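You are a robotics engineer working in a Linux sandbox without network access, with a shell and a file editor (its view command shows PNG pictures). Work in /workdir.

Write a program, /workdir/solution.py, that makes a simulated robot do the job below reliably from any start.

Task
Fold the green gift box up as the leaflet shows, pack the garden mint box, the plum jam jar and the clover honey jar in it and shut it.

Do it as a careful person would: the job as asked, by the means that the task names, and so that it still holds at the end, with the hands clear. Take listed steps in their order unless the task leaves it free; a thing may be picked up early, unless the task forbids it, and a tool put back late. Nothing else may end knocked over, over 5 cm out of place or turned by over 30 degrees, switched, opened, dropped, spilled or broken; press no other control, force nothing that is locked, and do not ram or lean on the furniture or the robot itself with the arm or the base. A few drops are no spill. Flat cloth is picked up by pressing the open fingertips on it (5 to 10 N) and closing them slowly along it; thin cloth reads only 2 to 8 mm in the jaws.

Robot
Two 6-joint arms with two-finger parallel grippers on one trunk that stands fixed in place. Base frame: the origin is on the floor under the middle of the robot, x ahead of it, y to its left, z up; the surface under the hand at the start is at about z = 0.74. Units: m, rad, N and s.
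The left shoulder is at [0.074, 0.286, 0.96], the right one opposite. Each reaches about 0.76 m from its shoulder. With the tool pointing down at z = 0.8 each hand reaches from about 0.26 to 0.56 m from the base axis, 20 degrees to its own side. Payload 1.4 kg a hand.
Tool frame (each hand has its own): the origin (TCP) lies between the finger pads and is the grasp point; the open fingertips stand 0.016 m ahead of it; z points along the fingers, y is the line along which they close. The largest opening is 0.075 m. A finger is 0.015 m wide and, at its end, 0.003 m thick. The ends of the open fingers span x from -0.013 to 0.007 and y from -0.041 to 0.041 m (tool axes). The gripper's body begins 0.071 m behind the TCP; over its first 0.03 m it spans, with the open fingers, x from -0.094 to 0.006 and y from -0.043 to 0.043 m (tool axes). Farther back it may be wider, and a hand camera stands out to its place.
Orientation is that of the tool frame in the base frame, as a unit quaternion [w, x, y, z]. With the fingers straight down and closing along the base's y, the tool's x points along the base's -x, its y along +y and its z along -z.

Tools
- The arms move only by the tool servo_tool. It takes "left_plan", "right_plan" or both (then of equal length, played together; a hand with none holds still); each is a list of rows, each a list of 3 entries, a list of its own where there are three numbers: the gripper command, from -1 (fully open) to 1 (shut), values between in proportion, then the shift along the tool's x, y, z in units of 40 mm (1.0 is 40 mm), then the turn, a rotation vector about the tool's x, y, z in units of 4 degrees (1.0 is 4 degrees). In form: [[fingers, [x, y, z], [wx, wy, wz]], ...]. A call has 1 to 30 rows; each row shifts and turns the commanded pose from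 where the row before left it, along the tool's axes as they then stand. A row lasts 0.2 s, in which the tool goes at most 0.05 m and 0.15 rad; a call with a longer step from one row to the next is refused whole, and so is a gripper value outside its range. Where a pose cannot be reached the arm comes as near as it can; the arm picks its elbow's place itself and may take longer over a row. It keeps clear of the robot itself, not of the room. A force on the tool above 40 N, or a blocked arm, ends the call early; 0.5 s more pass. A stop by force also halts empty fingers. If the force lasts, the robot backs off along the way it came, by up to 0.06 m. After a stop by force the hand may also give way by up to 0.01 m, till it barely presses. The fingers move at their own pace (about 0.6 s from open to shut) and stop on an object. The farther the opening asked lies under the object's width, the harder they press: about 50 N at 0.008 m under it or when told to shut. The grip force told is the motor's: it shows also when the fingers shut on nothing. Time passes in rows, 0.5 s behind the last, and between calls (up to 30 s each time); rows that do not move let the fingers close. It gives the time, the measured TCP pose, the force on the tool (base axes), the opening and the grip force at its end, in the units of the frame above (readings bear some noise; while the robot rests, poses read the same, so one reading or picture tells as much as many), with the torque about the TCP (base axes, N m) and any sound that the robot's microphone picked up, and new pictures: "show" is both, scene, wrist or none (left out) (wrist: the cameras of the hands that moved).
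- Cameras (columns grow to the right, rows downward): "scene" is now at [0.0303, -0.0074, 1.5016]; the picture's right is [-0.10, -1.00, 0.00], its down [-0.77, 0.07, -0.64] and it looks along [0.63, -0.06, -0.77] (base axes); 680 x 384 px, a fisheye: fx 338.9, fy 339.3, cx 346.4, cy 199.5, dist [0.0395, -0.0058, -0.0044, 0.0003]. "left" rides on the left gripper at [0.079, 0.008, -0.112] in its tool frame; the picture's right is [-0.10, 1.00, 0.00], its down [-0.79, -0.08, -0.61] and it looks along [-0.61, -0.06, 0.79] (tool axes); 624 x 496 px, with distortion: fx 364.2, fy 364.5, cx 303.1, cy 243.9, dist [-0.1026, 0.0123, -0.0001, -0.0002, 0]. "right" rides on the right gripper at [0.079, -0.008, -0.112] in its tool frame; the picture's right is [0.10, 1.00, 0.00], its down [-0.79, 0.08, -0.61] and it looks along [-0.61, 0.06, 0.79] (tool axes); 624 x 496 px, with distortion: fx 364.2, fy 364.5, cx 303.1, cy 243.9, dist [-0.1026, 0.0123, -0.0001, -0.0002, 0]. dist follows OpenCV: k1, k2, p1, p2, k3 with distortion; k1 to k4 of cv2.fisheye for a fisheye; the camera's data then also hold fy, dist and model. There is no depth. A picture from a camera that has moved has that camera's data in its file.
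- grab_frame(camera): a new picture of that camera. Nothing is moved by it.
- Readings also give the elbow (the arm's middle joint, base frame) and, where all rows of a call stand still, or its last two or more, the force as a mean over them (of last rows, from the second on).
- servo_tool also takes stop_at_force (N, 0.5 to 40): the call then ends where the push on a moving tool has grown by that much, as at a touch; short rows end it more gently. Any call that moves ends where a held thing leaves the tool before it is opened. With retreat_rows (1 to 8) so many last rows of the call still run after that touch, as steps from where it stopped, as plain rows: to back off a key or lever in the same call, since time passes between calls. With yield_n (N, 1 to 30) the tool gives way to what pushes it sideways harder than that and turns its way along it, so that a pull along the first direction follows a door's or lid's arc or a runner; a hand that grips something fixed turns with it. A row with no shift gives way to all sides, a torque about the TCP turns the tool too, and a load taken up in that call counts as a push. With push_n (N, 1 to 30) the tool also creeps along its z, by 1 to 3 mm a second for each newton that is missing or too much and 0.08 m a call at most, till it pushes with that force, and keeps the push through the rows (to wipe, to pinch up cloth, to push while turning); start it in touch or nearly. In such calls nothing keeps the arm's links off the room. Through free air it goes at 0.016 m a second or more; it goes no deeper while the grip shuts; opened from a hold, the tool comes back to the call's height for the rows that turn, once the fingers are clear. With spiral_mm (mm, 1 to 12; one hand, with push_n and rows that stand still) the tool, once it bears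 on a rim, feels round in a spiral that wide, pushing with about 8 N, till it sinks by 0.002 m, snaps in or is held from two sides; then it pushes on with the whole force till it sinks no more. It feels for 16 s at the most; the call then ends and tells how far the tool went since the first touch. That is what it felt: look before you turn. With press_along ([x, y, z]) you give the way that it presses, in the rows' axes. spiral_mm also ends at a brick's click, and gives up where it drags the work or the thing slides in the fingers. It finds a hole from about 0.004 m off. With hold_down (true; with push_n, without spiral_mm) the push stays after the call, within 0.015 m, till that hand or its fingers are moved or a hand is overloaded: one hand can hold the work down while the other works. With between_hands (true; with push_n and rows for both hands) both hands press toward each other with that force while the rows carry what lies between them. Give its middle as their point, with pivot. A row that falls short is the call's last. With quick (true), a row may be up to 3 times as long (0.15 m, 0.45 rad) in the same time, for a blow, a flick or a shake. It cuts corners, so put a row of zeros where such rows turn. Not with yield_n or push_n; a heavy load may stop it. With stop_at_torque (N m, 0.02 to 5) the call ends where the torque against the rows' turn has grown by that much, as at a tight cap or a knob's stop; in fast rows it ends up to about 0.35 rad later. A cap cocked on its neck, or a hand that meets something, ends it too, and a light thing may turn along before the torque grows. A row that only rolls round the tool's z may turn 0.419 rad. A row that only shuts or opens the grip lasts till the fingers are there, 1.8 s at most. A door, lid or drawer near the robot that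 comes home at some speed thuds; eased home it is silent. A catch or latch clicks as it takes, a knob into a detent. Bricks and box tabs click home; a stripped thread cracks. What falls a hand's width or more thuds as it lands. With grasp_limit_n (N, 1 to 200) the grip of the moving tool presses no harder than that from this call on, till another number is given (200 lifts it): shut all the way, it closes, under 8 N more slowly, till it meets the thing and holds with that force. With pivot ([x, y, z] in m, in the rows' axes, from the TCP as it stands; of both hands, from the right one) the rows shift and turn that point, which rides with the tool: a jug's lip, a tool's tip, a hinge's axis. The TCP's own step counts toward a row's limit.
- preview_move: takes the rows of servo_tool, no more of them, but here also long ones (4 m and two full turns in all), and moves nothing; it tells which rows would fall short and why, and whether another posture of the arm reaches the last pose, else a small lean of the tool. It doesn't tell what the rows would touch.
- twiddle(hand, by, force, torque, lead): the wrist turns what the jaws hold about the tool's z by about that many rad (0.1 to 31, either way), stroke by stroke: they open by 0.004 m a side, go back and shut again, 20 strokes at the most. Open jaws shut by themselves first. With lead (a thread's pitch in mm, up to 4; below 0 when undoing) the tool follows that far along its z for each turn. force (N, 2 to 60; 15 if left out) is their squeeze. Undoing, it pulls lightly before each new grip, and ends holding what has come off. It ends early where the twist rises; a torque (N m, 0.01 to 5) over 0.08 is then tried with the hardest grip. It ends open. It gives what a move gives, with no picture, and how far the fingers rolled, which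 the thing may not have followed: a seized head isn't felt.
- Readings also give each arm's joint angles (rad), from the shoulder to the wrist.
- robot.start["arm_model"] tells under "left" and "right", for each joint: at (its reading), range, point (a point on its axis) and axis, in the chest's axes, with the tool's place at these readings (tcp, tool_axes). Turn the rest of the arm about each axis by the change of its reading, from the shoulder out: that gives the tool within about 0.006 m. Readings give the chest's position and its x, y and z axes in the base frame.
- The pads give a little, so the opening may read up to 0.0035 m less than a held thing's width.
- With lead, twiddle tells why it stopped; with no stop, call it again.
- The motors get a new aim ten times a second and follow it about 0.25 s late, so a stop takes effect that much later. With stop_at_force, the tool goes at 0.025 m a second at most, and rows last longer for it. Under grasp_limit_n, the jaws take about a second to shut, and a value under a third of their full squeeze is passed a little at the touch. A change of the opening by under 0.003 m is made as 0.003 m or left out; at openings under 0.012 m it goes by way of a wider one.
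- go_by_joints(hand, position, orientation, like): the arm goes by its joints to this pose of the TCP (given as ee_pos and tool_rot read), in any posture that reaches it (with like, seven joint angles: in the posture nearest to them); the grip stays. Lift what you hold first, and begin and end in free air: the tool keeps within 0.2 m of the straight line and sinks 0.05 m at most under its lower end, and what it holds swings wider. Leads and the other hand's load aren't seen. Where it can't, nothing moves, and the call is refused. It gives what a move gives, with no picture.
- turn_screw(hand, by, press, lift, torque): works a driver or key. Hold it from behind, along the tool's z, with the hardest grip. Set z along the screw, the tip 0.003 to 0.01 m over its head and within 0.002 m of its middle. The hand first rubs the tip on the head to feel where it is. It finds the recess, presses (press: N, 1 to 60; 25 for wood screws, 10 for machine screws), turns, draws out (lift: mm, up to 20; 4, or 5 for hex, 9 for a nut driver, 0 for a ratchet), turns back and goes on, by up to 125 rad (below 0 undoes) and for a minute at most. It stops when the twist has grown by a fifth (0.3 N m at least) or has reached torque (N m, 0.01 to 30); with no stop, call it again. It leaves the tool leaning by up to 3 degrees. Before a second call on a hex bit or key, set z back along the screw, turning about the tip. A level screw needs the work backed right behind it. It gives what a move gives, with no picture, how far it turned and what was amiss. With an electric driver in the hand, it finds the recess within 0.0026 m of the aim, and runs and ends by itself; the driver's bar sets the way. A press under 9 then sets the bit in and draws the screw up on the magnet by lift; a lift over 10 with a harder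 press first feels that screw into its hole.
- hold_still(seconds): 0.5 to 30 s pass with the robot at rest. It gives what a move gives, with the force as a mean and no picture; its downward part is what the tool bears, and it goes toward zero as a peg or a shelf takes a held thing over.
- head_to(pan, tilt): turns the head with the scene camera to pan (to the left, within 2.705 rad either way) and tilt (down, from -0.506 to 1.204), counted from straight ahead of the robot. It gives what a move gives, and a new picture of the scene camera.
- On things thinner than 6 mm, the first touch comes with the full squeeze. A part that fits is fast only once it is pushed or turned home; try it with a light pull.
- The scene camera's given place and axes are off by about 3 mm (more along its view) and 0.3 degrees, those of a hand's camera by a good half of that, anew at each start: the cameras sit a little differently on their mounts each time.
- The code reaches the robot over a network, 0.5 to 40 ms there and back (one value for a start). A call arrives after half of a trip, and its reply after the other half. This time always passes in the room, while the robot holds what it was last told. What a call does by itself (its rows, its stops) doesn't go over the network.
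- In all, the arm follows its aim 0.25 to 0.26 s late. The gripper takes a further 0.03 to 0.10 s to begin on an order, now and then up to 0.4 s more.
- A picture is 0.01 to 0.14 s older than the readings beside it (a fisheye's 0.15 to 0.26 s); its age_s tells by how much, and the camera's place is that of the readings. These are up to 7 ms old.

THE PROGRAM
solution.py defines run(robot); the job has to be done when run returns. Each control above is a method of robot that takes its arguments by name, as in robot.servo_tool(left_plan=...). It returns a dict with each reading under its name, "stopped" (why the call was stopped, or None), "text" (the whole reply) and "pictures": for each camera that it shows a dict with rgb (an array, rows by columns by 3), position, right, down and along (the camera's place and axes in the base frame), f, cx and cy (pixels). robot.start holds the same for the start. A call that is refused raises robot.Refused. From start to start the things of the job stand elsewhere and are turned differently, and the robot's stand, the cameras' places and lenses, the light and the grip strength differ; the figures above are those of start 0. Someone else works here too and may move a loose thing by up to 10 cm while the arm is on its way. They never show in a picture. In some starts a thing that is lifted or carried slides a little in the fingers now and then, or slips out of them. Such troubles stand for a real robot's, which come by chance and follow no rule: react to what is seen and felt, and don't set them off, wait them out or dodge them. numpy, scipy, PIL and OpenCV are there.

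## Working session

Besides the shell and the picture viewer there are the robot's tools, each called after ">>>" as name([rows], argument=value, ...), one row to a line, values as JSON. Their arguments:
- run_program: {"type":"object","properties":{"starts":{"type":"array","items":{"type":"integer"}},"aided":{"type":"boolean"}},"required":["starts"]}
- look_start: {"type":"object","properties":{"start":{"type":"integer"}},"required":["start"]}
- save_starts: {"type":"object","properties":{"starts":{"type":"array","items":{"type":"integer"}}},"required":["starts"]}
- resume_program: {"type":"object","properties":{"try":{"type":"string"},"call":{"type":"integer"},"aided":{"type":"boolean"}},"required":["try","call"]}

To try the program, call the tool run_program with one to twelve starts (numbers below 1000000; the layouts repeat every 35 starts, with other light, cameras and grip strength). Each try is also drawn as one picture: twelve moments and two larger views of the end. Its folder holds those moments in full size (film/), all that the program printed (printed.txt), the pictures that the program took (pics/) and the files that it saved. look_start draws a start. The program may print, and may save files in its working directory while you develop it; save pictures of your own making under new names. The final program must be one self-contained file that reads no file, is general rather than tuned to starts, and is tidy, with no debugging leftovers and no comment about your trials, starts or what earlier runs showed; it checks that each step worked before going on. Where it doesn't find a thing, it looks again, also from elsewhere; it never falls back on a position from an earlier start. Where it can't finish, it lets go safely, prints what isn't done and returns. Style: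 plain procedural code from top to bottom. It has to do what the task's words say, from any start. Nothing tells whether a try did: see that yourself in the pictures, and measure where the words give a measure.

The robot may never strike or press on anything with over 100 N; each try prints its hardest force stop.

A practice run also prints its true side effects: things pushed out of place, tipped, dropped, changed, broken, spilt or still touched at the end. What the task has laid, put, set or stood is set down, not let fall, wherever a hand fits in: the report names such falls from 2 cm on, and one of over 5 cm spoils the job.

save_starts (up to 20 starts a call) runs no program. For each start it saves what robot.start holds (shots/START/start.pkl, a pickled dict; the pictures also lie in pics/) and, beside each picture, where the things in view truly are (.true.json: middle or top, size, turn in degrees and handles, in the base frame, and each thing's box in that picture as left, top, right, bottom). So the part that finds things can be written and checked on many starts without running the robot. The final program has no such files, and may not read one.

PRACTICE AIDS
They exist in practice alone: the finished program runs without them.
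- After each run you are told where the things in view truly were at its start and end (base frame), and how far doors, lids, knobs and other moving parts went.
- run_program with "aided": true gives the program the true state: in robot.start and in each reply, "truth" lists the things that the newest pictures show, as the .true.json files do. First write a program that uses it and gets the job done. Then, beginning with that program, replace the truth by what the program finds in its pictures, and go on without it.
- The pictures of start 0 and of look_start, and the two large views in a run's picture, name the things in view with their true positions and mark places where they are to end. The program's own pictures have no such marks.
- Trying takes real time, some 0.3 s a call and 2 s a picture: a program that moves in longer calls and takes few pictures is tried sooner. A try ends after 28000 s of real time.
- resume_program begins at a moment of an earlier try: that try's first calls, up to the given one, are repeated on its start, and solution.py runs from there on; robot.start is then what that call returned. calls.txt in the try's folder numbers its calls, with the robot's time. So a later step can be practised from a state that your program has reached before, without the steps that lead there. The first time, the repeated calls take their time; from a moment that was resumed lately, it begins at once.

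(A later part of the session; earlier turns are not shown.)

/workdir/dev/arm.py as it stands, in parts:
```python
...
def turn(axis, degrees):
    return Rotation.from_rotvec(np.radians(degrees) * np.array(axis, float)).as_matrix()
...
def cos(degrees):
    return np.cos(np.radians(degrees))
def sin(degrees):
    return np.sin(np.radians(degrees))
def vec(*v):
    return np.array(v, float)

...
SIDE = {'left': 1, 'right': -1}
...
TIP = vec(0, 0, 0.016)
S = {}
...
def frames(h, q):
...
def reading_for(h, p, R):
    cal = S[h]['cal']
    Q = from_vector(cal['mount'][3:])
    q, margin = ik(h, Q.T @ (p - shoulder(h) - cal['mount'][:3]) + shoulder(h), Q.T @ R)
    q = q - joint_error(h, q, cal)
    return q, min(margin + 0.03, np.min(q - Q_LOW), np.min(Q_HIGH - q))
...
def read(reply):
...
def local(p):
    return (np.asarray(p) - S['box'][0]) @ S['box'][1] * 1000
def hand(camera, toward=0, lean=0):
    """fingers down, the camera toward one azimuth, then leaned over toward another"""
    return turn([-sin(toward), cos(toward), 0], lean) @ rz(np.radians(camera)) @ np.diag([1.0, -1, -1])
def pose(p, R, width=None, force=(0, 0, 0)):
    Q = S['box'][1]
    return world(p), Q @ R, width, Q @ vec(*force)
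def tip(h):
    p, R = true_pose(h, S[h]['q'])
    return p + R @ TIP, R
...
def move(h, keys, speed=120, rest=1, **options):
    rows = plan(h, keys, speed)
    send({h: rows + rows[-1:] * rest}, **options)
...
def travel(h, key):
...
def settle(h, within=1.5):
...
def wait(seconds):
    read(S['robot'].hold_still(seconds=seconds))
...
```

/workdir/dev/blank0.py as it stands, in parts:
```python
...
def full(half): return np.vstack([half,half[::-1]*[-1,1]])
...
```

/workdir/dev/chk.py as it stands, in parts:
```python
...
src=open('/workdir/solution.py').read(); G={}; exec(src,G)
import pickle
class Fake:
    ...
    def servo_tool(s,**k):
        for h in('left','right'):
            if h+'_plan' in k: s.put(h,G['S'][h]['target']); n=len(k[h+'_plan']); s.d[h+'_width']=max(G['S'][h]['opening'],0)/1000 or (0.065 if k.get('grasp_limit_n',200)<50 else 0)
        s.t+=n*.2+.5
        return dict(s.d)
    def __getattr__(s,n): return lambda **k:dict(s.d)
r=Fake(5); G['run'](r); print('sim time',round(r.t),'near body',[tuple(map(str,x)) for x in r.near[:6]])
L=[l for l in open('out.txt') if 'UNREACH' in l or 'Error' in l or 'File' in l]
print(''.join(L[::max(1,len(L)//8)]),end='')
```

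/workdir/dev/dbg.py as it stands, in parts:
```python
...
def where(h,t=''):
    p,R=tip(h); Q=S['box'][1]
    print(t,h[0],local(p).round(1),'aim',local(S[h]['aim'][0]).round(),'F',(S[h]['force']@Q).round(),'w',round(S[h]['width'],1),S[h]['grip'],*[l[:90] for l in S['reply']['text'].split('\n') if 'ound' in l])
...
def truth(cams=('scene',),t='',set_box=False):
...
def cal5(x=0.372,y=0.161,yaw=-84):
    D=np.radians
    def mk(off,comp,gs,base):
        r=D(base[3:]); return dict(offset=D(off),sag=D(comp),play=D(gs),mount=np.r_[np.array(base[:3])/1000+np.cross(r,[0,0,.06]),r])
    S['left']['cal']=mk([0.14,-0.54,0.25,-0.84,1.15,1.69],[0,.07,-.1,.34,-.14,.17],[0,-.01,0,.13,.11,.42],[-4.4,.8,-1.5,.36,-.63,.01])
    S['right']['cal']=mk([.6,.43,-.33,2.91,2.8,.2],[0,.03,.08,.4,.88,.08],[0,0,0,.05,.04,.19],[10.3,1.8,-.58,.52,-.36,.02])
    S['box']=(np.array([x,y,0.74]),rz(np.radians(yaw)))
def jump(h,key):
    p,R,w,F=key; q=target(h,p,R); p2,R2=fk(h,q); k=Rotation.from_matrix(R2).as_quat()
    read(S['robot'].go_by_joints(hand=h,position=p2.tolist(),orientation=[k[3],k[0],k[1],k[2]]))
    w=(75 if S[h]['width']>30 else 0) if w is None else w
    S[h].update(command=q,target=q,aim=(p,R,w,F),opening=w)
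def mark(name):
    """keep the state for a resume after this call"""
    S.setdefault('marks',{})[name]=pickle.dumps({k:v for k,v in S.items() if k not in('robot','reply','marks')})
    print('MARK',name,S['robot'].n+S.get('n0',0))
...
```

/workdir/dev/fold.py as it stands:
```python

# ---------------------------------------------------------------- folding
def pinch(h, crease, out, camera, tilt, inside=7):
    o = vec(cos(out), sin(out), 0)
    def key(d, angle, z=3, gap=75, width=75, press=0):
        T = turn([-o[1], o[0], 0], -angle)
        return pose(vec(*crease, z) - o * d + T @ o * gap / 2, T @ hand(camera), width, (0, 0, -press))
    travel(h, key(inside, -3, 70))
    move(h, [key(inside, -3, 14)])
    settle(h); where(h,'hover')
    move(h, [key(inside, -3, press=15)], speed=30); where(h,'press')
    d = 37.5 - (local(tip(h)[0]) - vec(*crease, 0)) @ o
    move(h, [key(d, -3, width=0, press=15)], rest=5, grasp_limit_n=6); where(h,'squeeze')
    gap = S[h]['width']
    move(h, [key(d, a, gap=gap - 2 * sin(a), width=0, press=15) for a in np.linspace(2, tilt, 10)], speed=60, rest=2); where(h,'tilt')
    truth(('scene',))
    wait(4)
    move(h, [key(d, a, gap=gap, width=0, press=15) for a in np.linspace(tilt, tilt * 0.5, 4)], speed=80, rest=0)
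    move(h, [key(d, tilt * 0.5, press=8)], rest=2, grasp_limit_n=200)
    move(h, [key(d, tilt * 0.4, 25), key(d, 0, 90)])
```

View /workdir/dev/t.jpg

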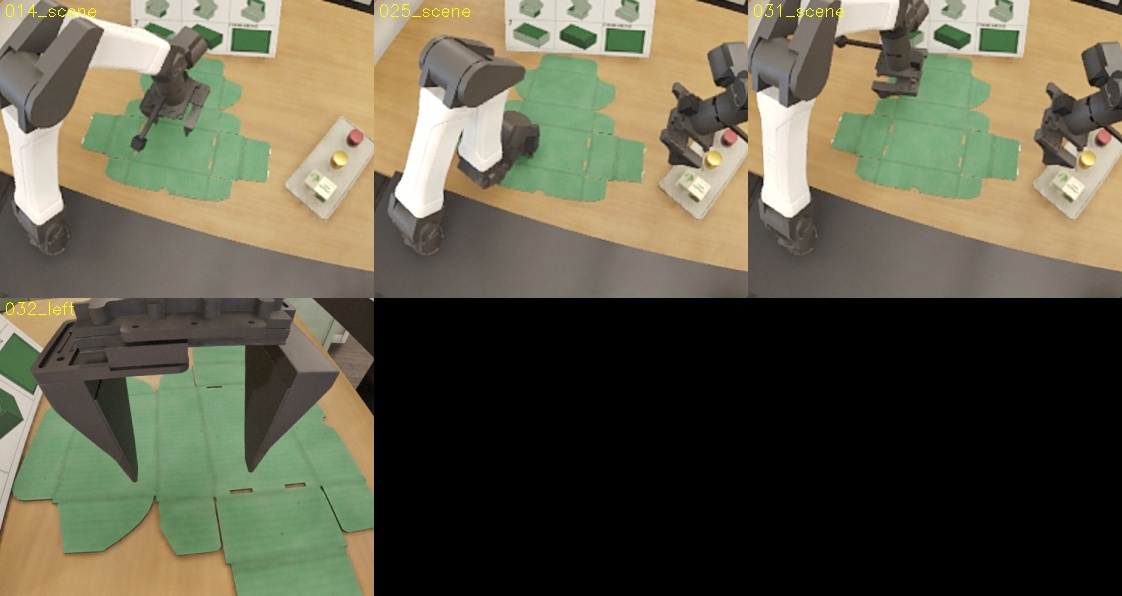

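```bash
cd /workdir/dev; cat > e12.py <<'EOF'
def main(robot):
    cal5()
    jump('right',pose((200,30,160),hand(-10,-10,33))); jump('left',pose((-110,60,120),hand(-90),75)); wait(.5)
    move('right',[pose((10,85,25),hand(-10,-10,33),75)])
    h='left'; crease=(-112,59); out=90; camera=180; inside=9
    o = vec(cos(out), sin(out), 0)
    def key(d, angle, z=3, gap=75, width=75, press=0):
        T = turn([-o[1], o[0], 0], -angle)
        return pose(vec(*crease, z) - o * d + T @ o * gap / 2, T @ hand(camera), width, (0, 0, -press))
    travel(h, key(inside, -3, 70))
    move(h, [key(inside, -3, 14)])
    settle(h); where(h,'hover')
    move(h, [key(inside, -3, press=25)], speed=30); where(h,'press')
    d = 37.5 - (local(tip(h)[0]) - vec(*crease, 0)) @ o
    move(h, [key(d, -3, width=0, press=25)], rest=5, grasp_limit_n=14); where(h,'squeeze'); truth(('right',))
    gap = S[h]['width']
    for a0,a1 in ((0,6),(6,14),(14,25),(25,40),(40,58)):
        move(h, [key(d, a, gap=gap, width=0, press=25) for a in np.linspace(a0, a1, 4)], speed=60, rest=2); where(h,'tilt %d'%a1)
        truth(('right',))
        if S[h]['width']<30: break
    move(h, [key(d, a, gap=gap, width=0, press=25) for a in np.linspace(a1, a1 * 0.5, 4)], speed=80, rest=0)
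    move(h, [key(d, a1 * 0.5, press=8)], rest=2, grasp_limit_n=200)
    move(h, [key(d, a1 * 0.4, 25), key(d, 0, 90)]); truth(('right','scene'),'rel',True)
    mark('a')
EOF
./mk e12.py
```

```text
sim time 19 near body []
```

>>> resume_program(try="011_start5", call=10, aided=true)

```text
start 5: the program ran to its end; ended at 25 s after 10 calls; force stops 0; side effects: gift box is still touched; gift box back is still touched; picture: runs/019_start5/film.png
truly, at the start (base frame, m): green gift box middle [0.359, 0.138, 0.741], turned -82.0 degrees; garden mint box middle [0.359, -0.195, 0.758], turned 62.0 degrees; green gift box inside top [0.363, 0.138, 0.743], turned -82.0 degrees; plum jam jar middle [0.505, -0.274, 0.764], turned 62.0 degrees; clover honey jar middle [0.432, -0.234, 0.764], turned 62.0 degrees; green gift box front wall middle [0.27, 0.125, 0.741], turned to 0.0 degrees (shut 90.0, open 0.0); green gift box right front ear middle [0.288, 0.005, 0.741], turned to -0.0 degrees (shut 90.0, open 0.0); green gift box right outer wall middle [0.378, 0.009, 0.741], turned to -0.0 degrees (shut 90.0, open 0.0); green gift box right wall top middle [0.383, -0.026, 0.741], turned to 0.0 degrees (shut 90.0, open 0.0); green gift box back wall middle [0.449, 0.151, 0.741], turned to -0.0 degrees (shut 90.0, open 0.0); preserves tray middle [0.43, -0.233, 0.745], turned 62.0 degrees; green gift box right back ear middle [0.465, 0.03, 0.741], turned to 0.0 degrees (shut 90.0, open 0.0); green gift box right inner wall middle [0.388, -0.06, 0.741], turned to 0.0 degrees (shut 90.0, open 0.0); green gift box left front ear middle [0.253, 0.245, 0.741], turned to -0.0 degrees (shut 90.0, open 0.0); green gift box left outer wall middle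 [0.34, 0.266, 0.741], turned to -0.0 degrees (shut 90.0, open 0.0); green gift box left back ear middle [0.43, 0.27, 0.741], turned to 0.0 degrees (shut 90.0, open 0.0)
truly, at the end (base frame, m): green gift box middle [0.372, 0.161, 0.741], turned -84.0 degrees; green gift box inside top [0.375, 0.161, 0.743], turned -84.0 degrees; plum jam jar middle [0.505, -0.274, 0.764], turned 62.0 degrees; clover honey jar middle [0.432, -0.234, 0.764], turned 62.0 degrees; green gift box back wall middle [0.462, 0.17, 0.741], turned to -0.0 degrees (shut 90.0, open 0.0); green gift box left back ear middle [0.449, 0.29, 0.742], turned to 0.0 degrees (shut 90.0, open 0.0); green gift box right back ear middle [0.472, 0.049, 0.742], turned to 0.0 degrees (shut 90.0, open 0.0); green gift box lid middle [0.55, 0.178, 0.742], turned to 0.1 degrees (shut 90.0, open 0.0); green gift box left lid wing middle [0.54, 0.288, 0.742], turned to 0.0 degrees (shut 90.0, open 0.0); green gift box left outer wall middle [0.359, 0.29, 0.742], turned to 0.0 degrees (shut 90.0, open 0.0); green gift box left wall top middle [0.356, 0.325, 0.742], turned to -0.0 degrees (shut 90.0, open 0.0); green gift box right outer wall middle [0.384, 0.031, 0.742], turned to 0.0 degrees (shut 90.0, open 0.0); green gift box right lid wing middle [0.561, 0.068, 0.742], turned to 0.1 degrees (shut 90.0, open 0.0); green gift box left inner wall middle [0.352, 0.359, 0.742], turned to -0.0 degrees (shut 90.0, open 0.0); green gift box right wall top middle [0.387, -0.003, 0.742], turned to 0.0 degrees (shut 90.0, open 0.0); green gift box front wall middle [0.282, 0.152, 0.742], turned to 0.0 degrees (shut 90.0, open 0.0)
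truly, parts that move: green gift box front wall turns from 90 (shut) to 0 (open) degrees: 0 at the start, 0 to 0 on the way, 0 at the end; green gift box right front ear turns from 90 (shut) to 0 (open) degrees: -0 at the start, -0 to -0 on the way, 0 at the end; green gift box right outer wall turns from 90 (shut) to 0 (open) degrees: -0 at the start, -0 to -0 on the way, 0 at the end; green gift box right wall top turns from 90 (shut) to 0 (open) degrees: 0 at the start, 0 to 0 on the way, 0 at the end; green gift box back wall turns from 90 (shut) to 0 (open) degrees: -0 at the start, -0 to -0 on the way, -0 at the end; green gift box right back ear turns from 90 (shut) to 0 (open) degrees: 0 at the start, 0 to 0 on the way, 0 at the end; green gift box right inner wall turns from 90 (shut) to 0 (open) degrees: 0 at the start, 0 to 0 on the way, 0 at the end; green gift box left front ear turns from 90 (shut) to 0 (open) degrees: -0 at the start, -0 to -0 on the way, 0 at the end
Traceback (most recent call last):
  File "solution.py", line 282, in run
    try: main(robot)
         ~~~~^^^^^^^
  File "solution.py", line 298, in main
    move(h, [key(inside, -3, press=25)], speed=30); where(h,'press')
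    ~~~~^^^^^^^^^^^^^^^^^^^^^^^^^^^^^^^^^^^^^^^^^^
  File "solution.py", line 173, in move
    send({h: rows + rows[-1:] * rest}, **options)
    ~~~~^^^^^^^^^^^^^^^^^^^^^^^^^^^^^^^^^^^^^^^^^
  File "solution.py", line 133, in send
    raise RuntimeError(str(reply['stopped']) + ' '.join(l for l in reply['text'].split('\n') if 'reach' in l))
RuntimeError: Noneleft hand out of reach, approached as far as the arm can: row 1 (row 1: the arm would meet the other arm; short by 0.007 m and 0.035 rad)
```

```bash
cd /workdir/dev; ./pr 019; python3 sh.py 019 right 3 0.6
```

```text
== /workdir/runs/019_start5
hover l [-106.8 90.1 51.7] aim [-112. 87. 12.] F [-8. 2. 31.] w 75.0 0.1
Traceback (most recent call last):
 File "solution.py", line 282, in run
 try: main(robot)
 ~~~~^^^^^^^
 File "solution.py", line 298, in main
 move(h, [key(inside, -3, press=25)], speed=30); where(h,'press')
 ~~~~^^^^^^^^^^^^^^^^^^^^^^^^^^^^^^^^^^^^^^^^^^
 File "solution.py", line 173, in move
 send({h: rows + rows[-1:] * rest}, **options)
 ~~~~^^^^^^^^^^^^^^^^^^^^^^^^^^^^^^^^^^^^^^^^^
 File "solution.py", line 133, in send
 raise RuntimeError(str(reply['stopped']) + ' '.join(l for l in reply['text'].split('\n') if 'reach' in l))
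RuntimeError: Noneleft hand out of reach, approached as far as the arm can: row 1 (row 1: the arm would meet the other arm; short by 0.007 m and 0.035 rad)Traceback (most recent call last):
  File "/workdir/dev/sh.py", line 20, in <module>
    cv2.imwrite('/workdir/dev/t.jpg',np.vstack([np.hstack(ims[i:i+n]) for i in range(0,len(ims),n)]))
                                     ~~~~~~~~~^^^^^^^^^^^^^^^^^^^^^^^^^^^^^^^^^^^^^^^^^^^^^^^^^^^^^^
    return _nx.concatenate(arrs, 0, dtype=dtype, casting=casting)
           ~~~~~~~~~~~~~~~^^^^^^^^^^^^^^^^^^^^^^^^^^^^^^^^^^^^^^^
ValueError: need at least one array to concatenate
```

View /workdir/dev/t.jpg

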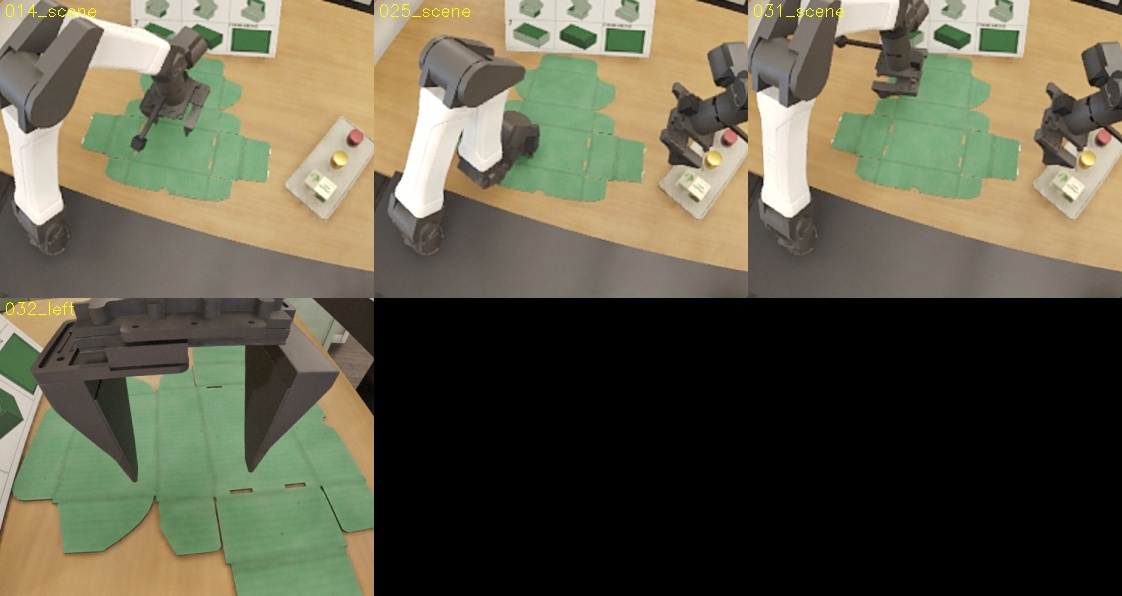

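```bash
cd /workdir/dev; cat > vis.py <<'EOF'

# ---------------------------------------------------------------- the box (mm: x right, y toward the lid)
CARD = 3.0
def mirrored(half):
    return half + [(-x, y) for x, y in half[::-1]]
# name: parent, a point of the crease, azimuth in which the panel lies from it, outline in the flat blank
PANELS = {'base': (None, (0, 0), 0, mirrored([(98.3, -59), (98.3, 59)])),
          'front': ('base', (0, -59), -90, mirrored([(10, -121.6), (94.9, -121.6), (94.9, -59)])),
          'back': ('base', (0, 59), 90, mirrored([(94.9, 59), (94.9, 122)])),
          'lid': ('back', (0, 122), 90, mirrored([(87.1, 122), (87.1, 236.4)])),
          'tuck': ('lid', (0, 236.4), 90, mirrored([(82.5, 236.4), (81.6, 277), (75.3, 287), (64, 292.7)]))}
for side, s in SIDE.items():
    EAR = [(94.9, 63), (146, 64), (149.4, 68), (149.4, 103.7), (125, 117.3), (94.9, 120.7)]
    for name, parent, crease, outline in (
            ('front ear', 'front', 94.9, [(x, -y) for x, y in EAR]),
            ('back ear', 'back', 94.9, EAR),
            ('outer', 'base', 98.3, [(98.3, -61.5), (161.3, -61.5), (161.3, 61.5), (98.3, 61.5)]),
            ('top', side + ' outer', 161.3, [(161.3, -56.4), (168.2, -56.4), (168.2, 56.4), (161.3, 56.4)]),
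            ('inner', side + ' top', 168.2, [(168.2, -56.4), (228.5, -53), (228.5, 53), (168.2, 56.4)]),
            ('wing', 'lid', 87.1, [(87.1, 123.4), (105.7, 131), (118.3, 141.5), (131.7, 158.5), (140.5, 174), (140.4, 210.5), (87.1, 230)])):
        PANELS[side + ' ' + name] = (parent, (-s * crease, 0), 90 + 90 * s, [(-s * x, y) for x, y in outline])

def folded(angles):
    """for each panel the turn and shift that take it from the flat blank to its place"""
    placed = {'base': (np.eye(3), np.zeros(3))}
    for name, (parent, crease, out, _) in PANELS.items():
        if parent:
            R, t = placed[parent]
            F, c = turn([sin(out), -cos(out), 0], angles.get(name, 0)), vec(*crease, CARD / 2)
            placed[name] = R @ F, t + R @ (c - F @ c)
    return placed
EOF
cat > geo.py <<'EOF'
# offline clearance checks and drawings
import numpy as np, cv2
from scipy.spatial import cKDTree
exec(''.join(open('/workdir/dev/'+f).read() for f in ('arm.py','vis.py','fold.py','dbg.py')))
def boxpts(x0,x1,y0,y1,z0,z1,s=8):
    g=np.stack(np.meshgrid(*[np.linspace(a,b,int(abs(b-a)/s)+2) for a,b in((x0,x1),(y0,y1),(z0,z1))]),-1).reshape(-1,3); return g
def gripper(w):
    P={}
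    for k,s in(('f+',1),('f-',-1)):
        L=[]
        for z in np.r_[np.arange(16,-20,-2.),np.arange(-20,-61,-4)]:
            xl=np.interp(-z,[-16,0,22,37,50],[-4,-18,-40,-60,-92]); th=3+(16-z)*.34
            for x in np.linspace(xl,7,int((7-xl)/3)+2):
                t=th*np.interp(x,[xl,max(xl+.1,-10)],[0.4,1]) if xl<-12 else th
                L+=[(x,s*(w/2+u),z) for u in(0,t/2,t)]
        P[k]=np.array(L)
    P['plate']=boxpts(-94,7,-43,43,-80,-60)
    a=np.linspace(0,6.28,20); P['wrist']=np.array([(-44+30*np.cos(t),30*np.sin(t),z) for t in a for z in np.arange(-80,-200,-10)])
    P['cam']=np.vstack([boxpts(70,95,-18,18,-135,-100),np.linspace((0,0,-160),(80,0,-125),12)])
    for k in P: P[k]=P[k]-[0,0,16]
    return P
def place(p,R,w,h=None):
    G={k:v@R.T+np.array(p,float) for k,v in gripper(w).items()}
    if h:
        pw,Rw,_,_=pose(p,R); q,m=reading_for(h,pw-Rw@TIP,Rw); J,A,_=frames(h,q); J=local(J)
        L=[]
        for a,b,r in((J[3],J[4],35),(J[2],J[3],35)):
            d=(b-a)/np.linalg.norm(b-a); u=np.cross(d,[.3,.5,.8]);u/=np.linalg.norm(u); v=np.cross(d,u)
            L+=[a+(b-a)*t+r*(np.cos(f)*u+np.sin(f)*v) for t in np.linspace(0,1,14) for f in np.linspace(0,6,10)]
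        G['arm']=np.array(L)
    return G
def margin(h,p,R):
    pw,Rw,_,_=pose(p,R); q,m=reading_for(h,pw-Rw@TIP,Rw); return round(float(m),2),q.round(2)
def panel_dist(P,angles):
    out={}
    for n,(R,t) in folded(angles).items():
        Q=(P-t)@R; poly=np.array(PANELS[n][3],float); a=poly;b=np.roll(poly,-1,0); d=b-a
        s=np.clip(((Q[:,None,:2]-a)*d).sum(2)/(d*d).sum(1),0,1); e=np.linalg.norm(Q[:,None,:2]-a-s[...,None]*d,axis=2).min(1)
        cr=d[:,0]*(Q[:,None,1]-a[:,1])-d[:,1]*(Q[:,None,0]-a[:,0]); ins=(cr>=0).all(1)|(cr<=0).all(1)
        out[n]=np.hypot(np.where(ins,0,e),np.maximum(np.abs(Q[:,2]-1.5)-1.5,0)).min()
    return out
def clear(G,angles,other=None,lim=12):
    s=[]
    for k,P in G.items():
        if P[:,2].min()<lim and k[0]!='f': s.append('%s/table %.0f'%(k,P[:,2].min()))
        s+=['%s/%s %.0f'%(k,n,d) for n,d in panel_dist(P,angles).items() if d<lim]
        if other:
            for k2,P2 in other.items():
                d=cKDTree(P).query(P2)[0].min()
                if d<30: s.append('%s~%s %.0f'%(k,k2,d))
    return ', '.join(s)
def draw(scenes,views=((-90,0),(180,0),(-90,90)),k=0.9,c=(0,30,70),size=(370,300)):
    rows=[]
    for angles,Gs in scenes:
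        ims=[]
        for az,el in views:
            f=vec(cos(az)*cos(el),sin(az)*cos(el),sin(el)); r=vec(-sin(az),cos(az),0); u=np.cross(f,r)
            im=np.full((size[1],size[0],3),255,np.uint8); pr=lambda P:np.int32(np.c_[(P-c)@r*k+size[0]/2,size[1]/2-(P-c)@u*k])
            for G,col in zip(Gs,((200,80,0),(0,0,220))):
                for n,P in G.items():
                    if n not in('cam','arm'): cv2.polylines(im,[cv2.convexHull(pr(P))],1,col)
                    else:
                        for x,y in pr(P): cv2.circle(im,(int(x),int(y)),0,col)
            for n,(R,t) in folded(angles).items():
                cv2.polylines(im,[pr(np.c_[np.array(PANELS[n][3],float),np.full(len(PANELS[n][3]),1.5)]@R.T+t)],1,(0,130,0),1,cv2.LINE_AA)
            ims.append(im)
        rows.append(np.hstack(ims))
    cv2.imwrite('/workdir/dev/t.png',np.vstack(rows))
S.update(left={},right={}); cal5()
EOF
python3 - <<'EOF'
import re
s=open('/workdir/dev/chk.py').read()
s=s.replace("        s.t+=n*.2+.5\n","""        s.t+=n*.2+.5
        C={}
        for h in('left','right'):
            p,R=G['fk'](h,G['S'][h]['target']); C[h]=np.vstack(list(geo.gripper(G['S'][h]['opening']).values()))[::3]/1000@R.T+p+R@G['TIP']
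        d=geo.cKDTree(C['left']).query(C['right'])[0].min()*1000
        if d<25: print('hands close',round(d),'at call',G['S']['robot'].n)
""").replace("import pickle","import pickle,geo")
open('/workdir/dev/chk.py','w').write(s)
EOF
sed -i "s/pose((10,85,25),hand(-10,-10,33),75)/pose((50,85,25),hand(-10,-10,33),75)/" e12.py; ./mk e12.py
```

```text
sim time 19 near body []
```

>>> resume_program(try="011_start5", call=10, aided=true)

```text
start 5: the program ran to its end; ended at 40 s after 24 calls; force stops 0; side effects: none; picture: runs/020_start5/film.png
truly, at the start (base frame, m): green gift box middle [0.359, 0.138, 0.741], turned -82.0 degrees; garden mint box middle [0.359, -0.195, 0.758], turned 62.0 degrees; green gift box inside top [0.363, 0.138, 0.743], turned -82.0 degrees; plum jam jar middle [0.505, -0.274, 0.764], turned 62.0 degrees; clover honey jar middle [0.432, -0.234, 0.764], turned 62.0 degrees; green gift box front wall middle [0.27, 0.125, 0.741], turned to 0.0 degrees (shut 90.0, open 0.0); green gift box right front ear middle [0.288, 0.005, 0.741], turned to -0.0 degrees (shut 90.0, open 0.0); green gift box right outer wall middle [0.378, 0.009, 0.741], turned to -0.0 degrees (shut 90.0, open 0.0); green gift box right wall top middle [0.383, -0.026, 0.741], turned to 0.0 degrees (shut 90.0, open 0.0); green gift box back wall middle [0.449, 0.151, 0.741], turned to -0.0 degrees (shut 90.0, open 0.0); preserves tray middle [0.43, -0.233, 0.745], turned 62.0 degrees; green gift box right back ear middle [0.465, 0.03, 0.741], turned to 0.0 degrees (shut 90.0, open 0.0); green gift box right inner wall middle [0.388, -0.06, 0.741], turned to 0.0 degrees (shut 90.0, open 0.0); green gift box left front ear middle [0.253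, 0.245, 0.741], turned to -0.0 degrees (shut 90.0, open 0.0); green gift box left outer wall middle [0.34, 0.266, 0.741], turned to -0.0 degrees (shut 90.0, open 0.0); green gift box left back ear middle [0.43, 0.27, 0.741], turned to 0.0 degrees (shut 90.0, open 0.0)
truly, at the end (base frame, m): green gift box middle [0.372, 0.16, 0.742], turned -85.0 degrees; green gift box inside top [0.376, 0.161, 0.743], turned -85.0 degrees; green gift box back wall middle [0.463, 0.169, 0.742], turned to 0.4 degrees (shut 90.0, open 0.0); green gift box right back ear middle [0.473, 0.048, 0.742], turned to -0.0 degrees (shut 90.0, open 0.0); green gift box left back ear middle [0.45, 0.289, 0.744], turned to 5.8 degrees (shut 90.0, open 0.0); green gift box lid middle [0.551, 0.177, 0.742], turned to -0.6 degrees (shut 90.0, open 0.0); green gift box right lid wing middle [0.562, 0.067, 0.742], turned to 0.1 degrees (shut 90.0, open 0.0); green gift box right outer wall middle [0.385, 0.031, 0.741], turned to 0.0 degrees (shut 90.0, open 0.0); green gift box left outer wall middle [0.36, 0.29, 0.742], turned to -0.0 degrees (shut 90.0, open 0.0); green gift box left wall top middle [0.357, 0.324, 0.742], turned to 0.1 degrees (shut 90.0, open 0.0); green gift box left lid wing middle [0.541, 0.287, 0.742], turned to -0.0 degrees (shut 90.0, open 0.0); green gift box right wall top middle [0.388, -0.004, 0.741], turned to 0.0 degrees (shut 90.0, open 0.0); green gift box left inner wall middle [0.354, 0.358, 0.742], turned to 0.0 degrees (shut 90.0, open 0.0); green gift box right inner wall middle [0.391, -0.038, 0.742], turned to 0.0 degrees (shut 90.0, open 0.0); green gift box front wall middle [0.283, 0.152, 0.742], turned to 0.0 degrees (shut 90.0, open 0.0); green gift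 box tuck flap middle [0.636, 0.185, 0.742], turned to 0.2 degrees (shut 90.0, open 0.0)
truly, parts that move: green gift box front wall turns from 90 (shut) to 0 (open) degrees: 0 at the start, 0 to 0 on the way, 0 at the end; green gift box right front ear turns from 90 (shut) to 0 (open) degrees: -0 at the start, -0 to -0 on the way, 0 at the end; green gift box right outer wall turns from 90 (shut) to 0 (open) degrees: -0 at the start, -0 to -0 on the way, 0 at the end; green gift box right wall top turns from 90 (shut) to 0 (open) degrees: 0 at the start, 0 to 0 on the way, 0 at the end; green gift box back wall turns from 90 (shut) to 0 (open) degrees: -0 at the start, -0 to 13.8 on the way, 0.4 at the end; green gift box right back ear turns from 90 (shut) to 0 (open) degrees: 0 at the start, 0 to 0 on the way, -0 at the end; green gift box right inner wall turns from 90 (shut) to 0 (open) degrees: 0 at the start, 0 to 0 on the way, 0 at the end; green gift box left front ear turns from 90 (shut) to 0 (open) degrees: -0 at the start, -0 to 0.1 on the way, 0.1 at the end
```

```bash
cd /workdir/dev; rm t.jpg; ./pr 020; python3 sh.py 020 right 3 0.6
```

```text
== /workdir/runs/020_start5
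hover l [-112.5 87.2 12.3] aim [-112. 87. 12.] F [-0. -3. 0.] w 75.0 0.1
press l [-111.3 84.2 1.1] aim [-112. 87. 1.] F [0. -3. 24.] w 74.6 0.1
squeeze l [-111.8 83.7 -0.7] aim [-112. 84. 1.] F [0. 4. 21.] w 64.4 13.2
 T #11 ([0.372, 0.161, 0.742], -85.0, 0) lbe=1
tilt 6 l [-112.3 82.2 5.] aim [-112. 79. 6.] F [-1. 5. 21.] w 64.2 11.8
 T #13 ([0.372, 0.161, 0.742], -85.0, 0) B=10 lbe=7
tilt 14 l [-112. 80.9 9.3] aim [-112. 78. 11.] F [-1. 4. 22.] w 64.0 11.0
 T #15 ([0.372, 0.161, 0.742], -85.0, 0) B=14 lbe=23
tilt 25 l [-112.5 67.9 8.7] aim [-112. 76. 17.] F [-1. 0. 21.] w 39.8 0.1
 T #17 ([0.372, 0.161, 0.742], -85.0, 0) lbe=6 lid=-1
tilt 40 l [-113. 50. -1.6] aim [-112. 71. 24.] F [-1. -1. 17.] w 0.0 41.5
 T #19 ([0.373, 0.161, 0.742], -85.0, 0) lbe=6 lid=-1
 T rel #24 ([0.372, 0.16, 0.742], -85.0, 0) lbe=6 lid=-1
MARK a 24
```

View /workdir/dev/t.jpg

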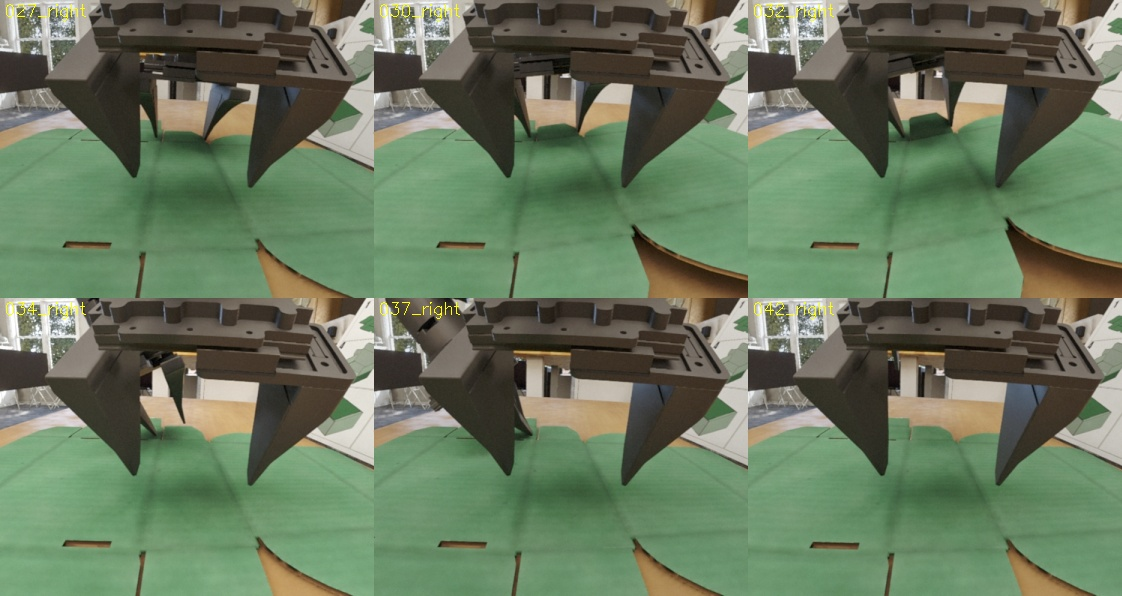

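```bash
cd /workdir/dev
cat > g1.py <<'EOF'
from geo import *
from scipy.optimize import minimize
cal5(0.385,0.2,-82)
def wallpt(th,x,r): return vec(x,59+r*cos(th)+1.5*sin(th),1.5+r*sin(th)-1.5*cos(th))
sc=[]
for th,az,lean,roll,w,r in((3,195,63,0,75,40),(30,190,63,10,75,42),(60,185,65,35,60,45),(80,180,68,45,50,48),(100,175,70,50,50,48),(110,175,70,55,50,48)):
    R=hand(az+90,az,lean)@turn([0,0,1],roll)
    p=wallpt(th,-80,r)-R@[7,w/2,0]
    G=place(p,R,w,'left'); A={'back':th,'left back ear':25}
    print(th,margin('left',p,R),clear(G,A)); sc.append((A,[G]))
draw(sc[::2],c=(-100,60,70))
EOF
python3 g1.py
```

```text
3 (0.46, array([ 0.34,  1.  ,  1.58,  0.48,  1.08, -0.16])) f+/back 0, f+/lid 9, f+/left back ear 0, f+/left wing 8, plate/left back ear 6
30 (0.45, array([0.33, 0.97, 1.5 , 0.73, 1.08, 0.17])) f+/back 0, f+/lid 5, f+/left back ear 0, f+/left wing 0, plate/left back ear 8, plate/left wing 12
60 (0.43, array([0.33, 0.9 , 1.54, 0.95, 1.11, 0.82])) f+/back 0, f+/lid 4, f+/left back ear 0, f+/left wing 0, plate/left wing 0, wrist/left wing 7
80 (0.31, array([0.34, 0.95, 1.47, 1.22, 1.12, 1.26])) f+/back 0, f+/lid 6, f+/left back ear 0, f+/left wing 6, f-/lid 10, f-/left wing 0, plate/left wing 0, wrist/left wing 10
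100 (0.1, array([0.35, 1.  , 1.43, 1.43, 1.1 , 1.58])) f+/back 0, f+/lid 10, f+/left back ear 2, f+/left wing 11, f-/lid 0, f-/left wing 0, plate/left wing 0
110 (0.14, array([0.36, 0.96, 1.51, 1.4 , 1.09, 1.68])) f+/back 0, f+/lid 11, f+/left back ear 3, f-/lid 0, f-/left wing 0, plate/left wing 0
```

View /workdir/dev/t.png

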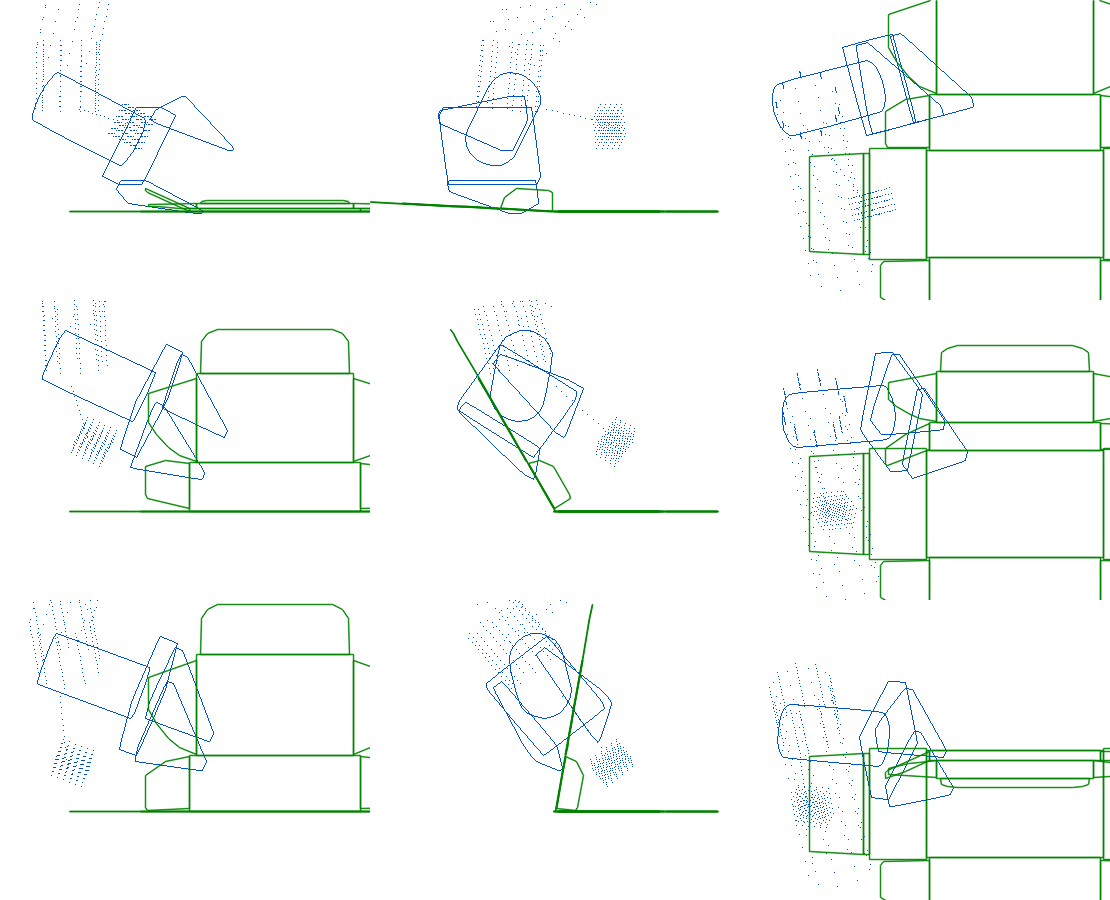

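```bash
cd /workdir/dev; cat > g1.py <<'EOF'
from geo import *
import itertools
cal5(0.385,0.2,-82)
def wallpt(th,x,r): return vec(x,59+r*cos(th)+1.5*sin(th),1.5+r*sin(th)-1.5*cos(th))
GR={w:gripper(w) for w in (0,45,60,75)}
import geo
KEEP=('base','back','lid','left wing','left back ear','left outer','left inner','left top')
def dist(P,Rt,n):
    R,t=Rt; Q=(P-t)@R; poly=np.array(PANELS[n][3],float); a=poly;d=np.roll(poly,-1,0)-a
    s=np.clip(((Q[:,None,:2]-a)*d).sum(2)/(d*d).sum(1),0,1); e=np.linalg.norm(Q[:,None,:2]-a-s[...,None]*d,axis=2).min(1)
    cr=d[:,0]*(Q[:,None,1]-a[:,1])-d[:,1]*(Q[:,None,0]-a[:,0]); ins=(cr>=0).all(1)|(cr<=0).all(1)
    return np.hypot(np.where(ins,0,e),np.maximum(np.abs(Q[:,2]-1.5)-1.5,0)).min()
rng=np.random.default_rng(0)
for closed,ths in((0,(20,40,60,80,95,110)),(1,(35,45,55,70,100,139))):
  for th in ths:
    Fd=folded({'back':th,'left back ear':25 if not closed else 20 if th<120 else 0,'left inner':20}); 
    def score(x):
        az,lean,roll,r=x; w=0 if closed else 75
        R=hand(az+90,az,lean)@turn([0,0,1],roll); p=wallpt(th,-80,r)-R@[7,w/2,0]
        G={k:v[::2]@R.T+p for k,v in GR[w].items()}
        body=np.vstack([G['plate'],G['cam'],G['wrist']]+([] if closed else [G['f-']])); f=np.vstack([G['f+'],G['f-']]) if closed else G['f+']
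        far=f[np.linalg.norm(f-p-R@[7,w/2,0],axis=1)>22]
        s=[body[:,2].min()-6,f[:,2].min()+3]+[dist(body,Fd[n],n) for n in('lid','left wing','left back ear','left inner')]+[dist(far,Fd[n],n)+4 for n in('lid','left wing','left back ear')]
        return min(min(s),margin('left',p,R)[0]*80),np.round(s)
    best=None
    for i in range(420):
        x=rng.uniform([150,45,-20,35],[200,92,70,52]) if i<220 else np.clip(best[1]+rng.normal(0,[4,3,5,3]),[140,30,-30,35],[210,92,80,52])
        s,l=score(x)
        if best is None or s>best[0]: best=(s,x,l)
    print(closed,th,round(best[0]),best[1].round(),best[2])
EOF
python3 g1.py
```

```text
0 20 15 [159.  30.  77.  36.] [15. 15. 65. 57. 45. 61. 16. 17. 15.]
0 40 12 [209.  31.  80.  35.] [24. 26. 63. 62. 48. 72. 12. 14. 12.]
0 60 4 [176.  65.  63.  51.] [28. 47. 28.  6. 37. 10.  4.  4.  4.]
0 80 7 [170.  57. -22.  39.] [43. 37. 10.  8. 40. 82. 21. 17.  7.]
0 95 10 [164.  49. -17.  43.] [66. 42. 13. 23. 51. 96. 17. 15. 10.]
0 110 14 [157.  44. -15.  38.] [70. 37. 15. 18. 59. 97. 22. 23. 14.]
1 35 13 [210.  30.  80.  35.] [76. 23. 51. 46. 45. 63. 13. 16. 13.]
1 45 10 [210.  35.  80.  35.] [68. 28. 36. 35. 41. 54. 10. 12. 10.]
1 55 4 [196.  62.  15.  45.] [33. 38. 54.  5. 18. 36.  8.  4.  4.]
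1 70 4 [193.  77.  15.  43.] [15. 36. 66. 14. 15. 16. 13.  9.  4.]
1 100 13 [154.  39.  -9.  35.] [57. 36. 31. 17. 54. 75. 14. 14. 13.]
1 139 24 [140.  30.  18.  35.] [71. 27. 65. 65. 71. 88. 26. 27. 24.]
```

```bash
cd /workdir/dev; cat > e13.py <<'EOF'
def main(robot):
    cal5()
    jump('right',pose((200,-60,160),hand(-30,-30,33),0)); jump('left',pose((-120,60,120),hand(-90),75)); wait(.5)
    pinch('left',(-94.9,88),180,-90,38,9); truth(('scene',),'rel',True)
    RH=hand(45,-45,50)
    travel('right',pose((40,-30,90),RH,0)); move('right',[pose((0,-8,14),RH)]); settle('right')
    move('right',[pose((0,-8,5),RH,0,(0,0,-25))],speed=30); where('right','hold')
    def low(p,az,lean,roll,F=(0,0,0),w=75):
        R=hand(az+90,az,lean)@turn([0,0,1],roll); return pose(vec(*p)-R@[7,w/2,0],R,w,F)
    def on(th,r,x=-80): return vec(x,59+r*cos(th)+1.5*sin(th),1.5+r*sin(th)-1.5*cos(th))
    def push(th,r): return vec(0,-sin(th),cos(th))*(60+1.5*th)/r
    h='left'
    travel(h,low((-175,84,70),192,62,0)); move(h,[low((-170,84,14),192,62,0)]); settle(h); where(h,'hover')
    move(h,[low((-165,85,3),192,62,0,(0,0,-4))],speed=30); where(h,'down'); truth(('scene','left'))
    mark('a')
    move(h,[low((-110,95,3),192,62,0,(3,0,-3)),low((-80,98,3),192,62,0,(6,0,-2))],speed=50,rest=2); where(h,'in'); truth(('scene','left'))
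    for th,az,lean,roll,r in((25,188,68,5,42),(45,180,78,15,44),(65,175,82,28,46),(85,172,84,38,48)):
        move(h,[low(on(th,r),az,lean,roll,push(th,r))],speed=60,rest=2); where(h,'up%d'%th); truth(('scene',))
    mark('b')
EOF
./mk e13.py
```

```text
sim time 37 near body [('r', '0.33', '0.24', '0.06')]
UNREACHABLE left [-73.  83.  71.] [0.28 1.27 1.08 1.62 1.28 1.11]
UNREACHABLE left [-74.  78.  74.] [0.28 1.3  1.04 1.74 1.28 1.27]
UNREACHABLE left [-75.  73.  76.] [0.28 1.32 1.02 1.84 1.27 1.42]
UNREACHABLE left [-76.  68.  79.] [0.28 1.33 1.   1.93 1.25 1.57]
UNREACHABLE left [-77.  61.  80.] [0.29 1.33 1.03 1.97 1.24 1.69]
UNREACHABLE left [-78.  54.  81.] [0.29 1.32 1.06 2.01 1.22 1.81]
UNREACHABLE left [-79.  47.  83.] [0.29 1.31 1.1  2.04 1.21 1.92]
```

```bash
cd /workdir/dev; sed -i 's/((25,188,68,5,42),(45,180,78,15,44),(65,175,82,28,46),(85,172,84,38,48))/((25,190,68,5,42),(45,188,75,15,44),(65,188,78,28,46),(85,188,78,38,48))/' e13.py; ./mk e13.py
```

```text
sim time 36 near body [('r', '0.33', '0.24', '0.06')]
```

>>> resume_program(try="011_start5", call=10, aided=true)

```text
start 5: the program ran to its end; ended at 45 s after 23 calls; force stops 0; side effects: gift box is still touched; picture: runs/021_start5/film.png
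truly, at the start (base frame, m): green gift box middle [0.359, 0.138, 0.741], turned -82.0 degrees; garden mint box middle [0.359, -0.195, 0.758], turned 62.0 degrees; green gift box inside top [0.363, 0.138, 0.743], turned -82.0 degrees; plum jam jar middle [0.505, -0.274, 0.764], turned 62.0 degrees; clover honey jar middle [0.432, -0.234, 0.764], turned 62.0 degrees; green gift box front wall middle [0.27, 0.125, 0.741], turned to 0.0 degrees (shut 90.0, open 0.0); green gift box right front ear middle [0.288, 0.005, 0.741], turned to -0.0 degrees (shut 90.0, open 0.0); green gift box right outer wall middle [0.378, 0.009, 0.741], turned to -0.0 degrees (shut 90.0, open 0.0); green gift box right wall top middle [0.383, -0.026, 0.741], turned to 0.0 degrees (shut 90.0, open 0.0); green gift box back wall middle [0.449, 0.151, 0.741], turned to -0.0 degrees (shut 90.0, open 0.0); preserves tray middle [0.43, -0.233, 0.745], turned 62.0 degrees; green gift box right back ear middle [0.465, 0.03, 0.741], turned to 0.0 degrees (shut 90.0, open 0.0); green gift box right inner wall middle [0.388, -0.06, 0.741], turned to 0.0 degrees (shut 90.0, open 0.0); green gift box left front ear middle [0.253, 0.245, 0.741], turned to -0.0 degrees (shut 90.0, open 0.0); green gift box left outer wall middle [0.34, 0.266, 0.741], turned to -0.0 degrees (shut 90.0, open 0.0); green gift box left back ear middle [0.43, 0.27, 0.741], turned to 0.0 degrees (shut 90.0, open 0.0)
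truly, at the end (base frame, m): green gift box middle [0.37, 0.165, 0.741], turned -84.0 degrees; green gift box inside top [0.374, 0.166, 0.743], turned -84.0 degrees; plum jam jar middle [0.505, -0.274, 0.764], turned 62.0 degrees; clover honey jar middle [0.432, -0.234, 0.764], turned 62.0 degrees; green gift box front wall middle [0.28, 0.156, 0.742], turned to 0.0 degrees (shut 90.0, open 0.0); green gift box left back ear middle [0.446, 0.295, 0.742], turned to 0.0 degrees (shut 90.0, open 0.0); green gift box back wall middle [0.46, 0.175, 0.742], turned to 0.0 degrees (shut 90.0, open 0.0); green gift box right outer wall middle [0.384, 0.036, 0.742], turned to 0.0 degrees (shut 90.0, open 0.0); green gift box right front ear middle [0.294, 0.035, 0.742], turned to 0.0 degrees (shut 90.0, open 0.0); green gift box left outer wall middle [0.356, 0.295, 0.742], turned to 0.0 degrees (shut 90.0, open 0.0); green gift box left lid wing middle [0.538, 0.294, 0.742], turned to 0.1 degrees (shut 90.0, open 0.0); green gift box left wall top middle [0.353, 0.329, 0.742], turned to -0.0 degrees (shut 90.0, open 0.0); green gift box right back ear middle [0.471, 0.054, 0.742], turned to 0.0 degrees (shut 90.0, open 0.0); green gift box right wall top middle [0.387, 0.001, 0.742], turned to 0.0 degrees (shut 90.0, open 0.0); green gift box left front ear middle [0.269, 0.277, 0.742], turned to 0.0 degrees (shut 90.0, open 0.0); green gift box left inner wall middle [0.349, 0.363, 0.742], turned to -0.0 degrees (shut 90.0, open 0.0)
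truly, parts that move: green gift box front wall turns from 90 (shut) to 0 (open) degrees: 0 at the start, 0 to 0 on the way, 0 at the end; green gift box right front ear turns from 90 (shut) to 0 (open) degrees: -0 at the start, -0 to -0 on the way, 0 at the end; green gift box right outer wall turns from 90 (shut) to 0 (open) degrees: -0 at the start, -0 to -0 on the way, 0 at the end; green gift box right wall top turns from 90 (shut) to 0 (open) degrees: 0 at the start, 0 to 0 on the way, 0 at the end; green gift box back wall turns from 90 (shut) to 0 (open) degrees: -0 at the start, -0 to -0 on the way, 0 at the end; green gift box right back ear turns from 90 (shut) to 0 (open) degrees: 0 at the start, 0 to 0 on the way, 0 at the end; green gift box right inner wall turns from 90 (shut) to 0 (open) degrees: 0 at the start, 0 to 0 on the way, 0 at the end; green gift box left front ear turns from 90 (shut) to 0 (open) degrees: -0 at the start, -0 to -0 on the way, 0 at the end
Traceback (most recent call last):
  File "solution.py", line 313, in run
    try: main(robot)
         ~~~~^^^^^^^
  File "solution.py", line 323, in main
    move('right',[pose((0,-8,5),RH,0,(0,0,-25))],speed=30); where('right','hold')
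    ~~~~^^^^^^^^^^^^^^^^^^^^^^^^^^^^^^^^^^^^^^^^^^^^^^^^^^
  File "solution.py", line 173, in move
    send({h: rows + rows[-1:] * rest}, **options)
    ~~~~^^^^^^^^^^^^^^^^^^^^^^^^^^^^^^^^^^^^^^^^^
  File "solution.py", line 133, in send
    raise RuntimeError(str(reply['stopped']) + ' '.join(l for l in reply['text'].split('\n') if 'reach' in l))
RuntimeError: Noneright hand out of reach, approached as far as the arm can: row 4 (row 4: the arm would meet the robot's body; short by 0.032 m and 0.087 rad)
```

```bash
cd /workdir/dev; rm t.jpg; ./pr 021; CROP=130,70,330 python3 sh.py 021 scene,left 4 0.5
```

```text
== /workdir/runs/021_start5
hover l [-122.2 88.3 10.8] aim [-123. 88. 12.] F [-0. 3. -1.] w 75.0 0.0
press l [-124.1 88.6 2.] aim [-123. 88. 1.] F [2. 1. 15.] w 74.8 0.0
squeeze l [-126.2 88.8 2.] aim [-124. 88. 1.] F [-0. 1. 14.] w 69.4 3.6
tilt l [-101.9 86.2 9.9] aim [-113. 88. 24.] F [-1. 0. 11.] w 19.4 0.0
 T #12 ([0.371, 0.165, 0.742], -84.0, 0)
 T rel #17 ([0.37, 0.165, 0.742], -84.0, 0)
Traceback (most recent call last):
 File "solution.py", line 313, in run
 try: main(robot)
 ~~~~^^^^^^^
 File "solution.py", line 323, in main
 move('right',[pose((0,-8,5),RH,0,(0,0,-25))],speed=30); where('right','hold')
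 ~~~~^^^^^^^^^^^^^^^^^^^^^^^^^^^^^^^^^^^^^^^^^^^^^^^^^^
 File "solution.py", line 173, in move
 send({h: rows + rows[-1:] * rest}, **options)
 ~~~~^^^^^^^^^^^^^^^^^^^^^^^^^^^^^^^^^^^^^^^^^
 File "solution.py", line 133, in send
 raise RuntimeError(str(reply['stopped']) + ' '.join(l for l in reply['text'].split('\n') if 'reach' in l))
RuntimeError: Noneright hand out of reach, approached as far as the arm can: row 4 (row 4: the arm would meet the robot's body; short by 0.032 m and 0.087 rad)
```

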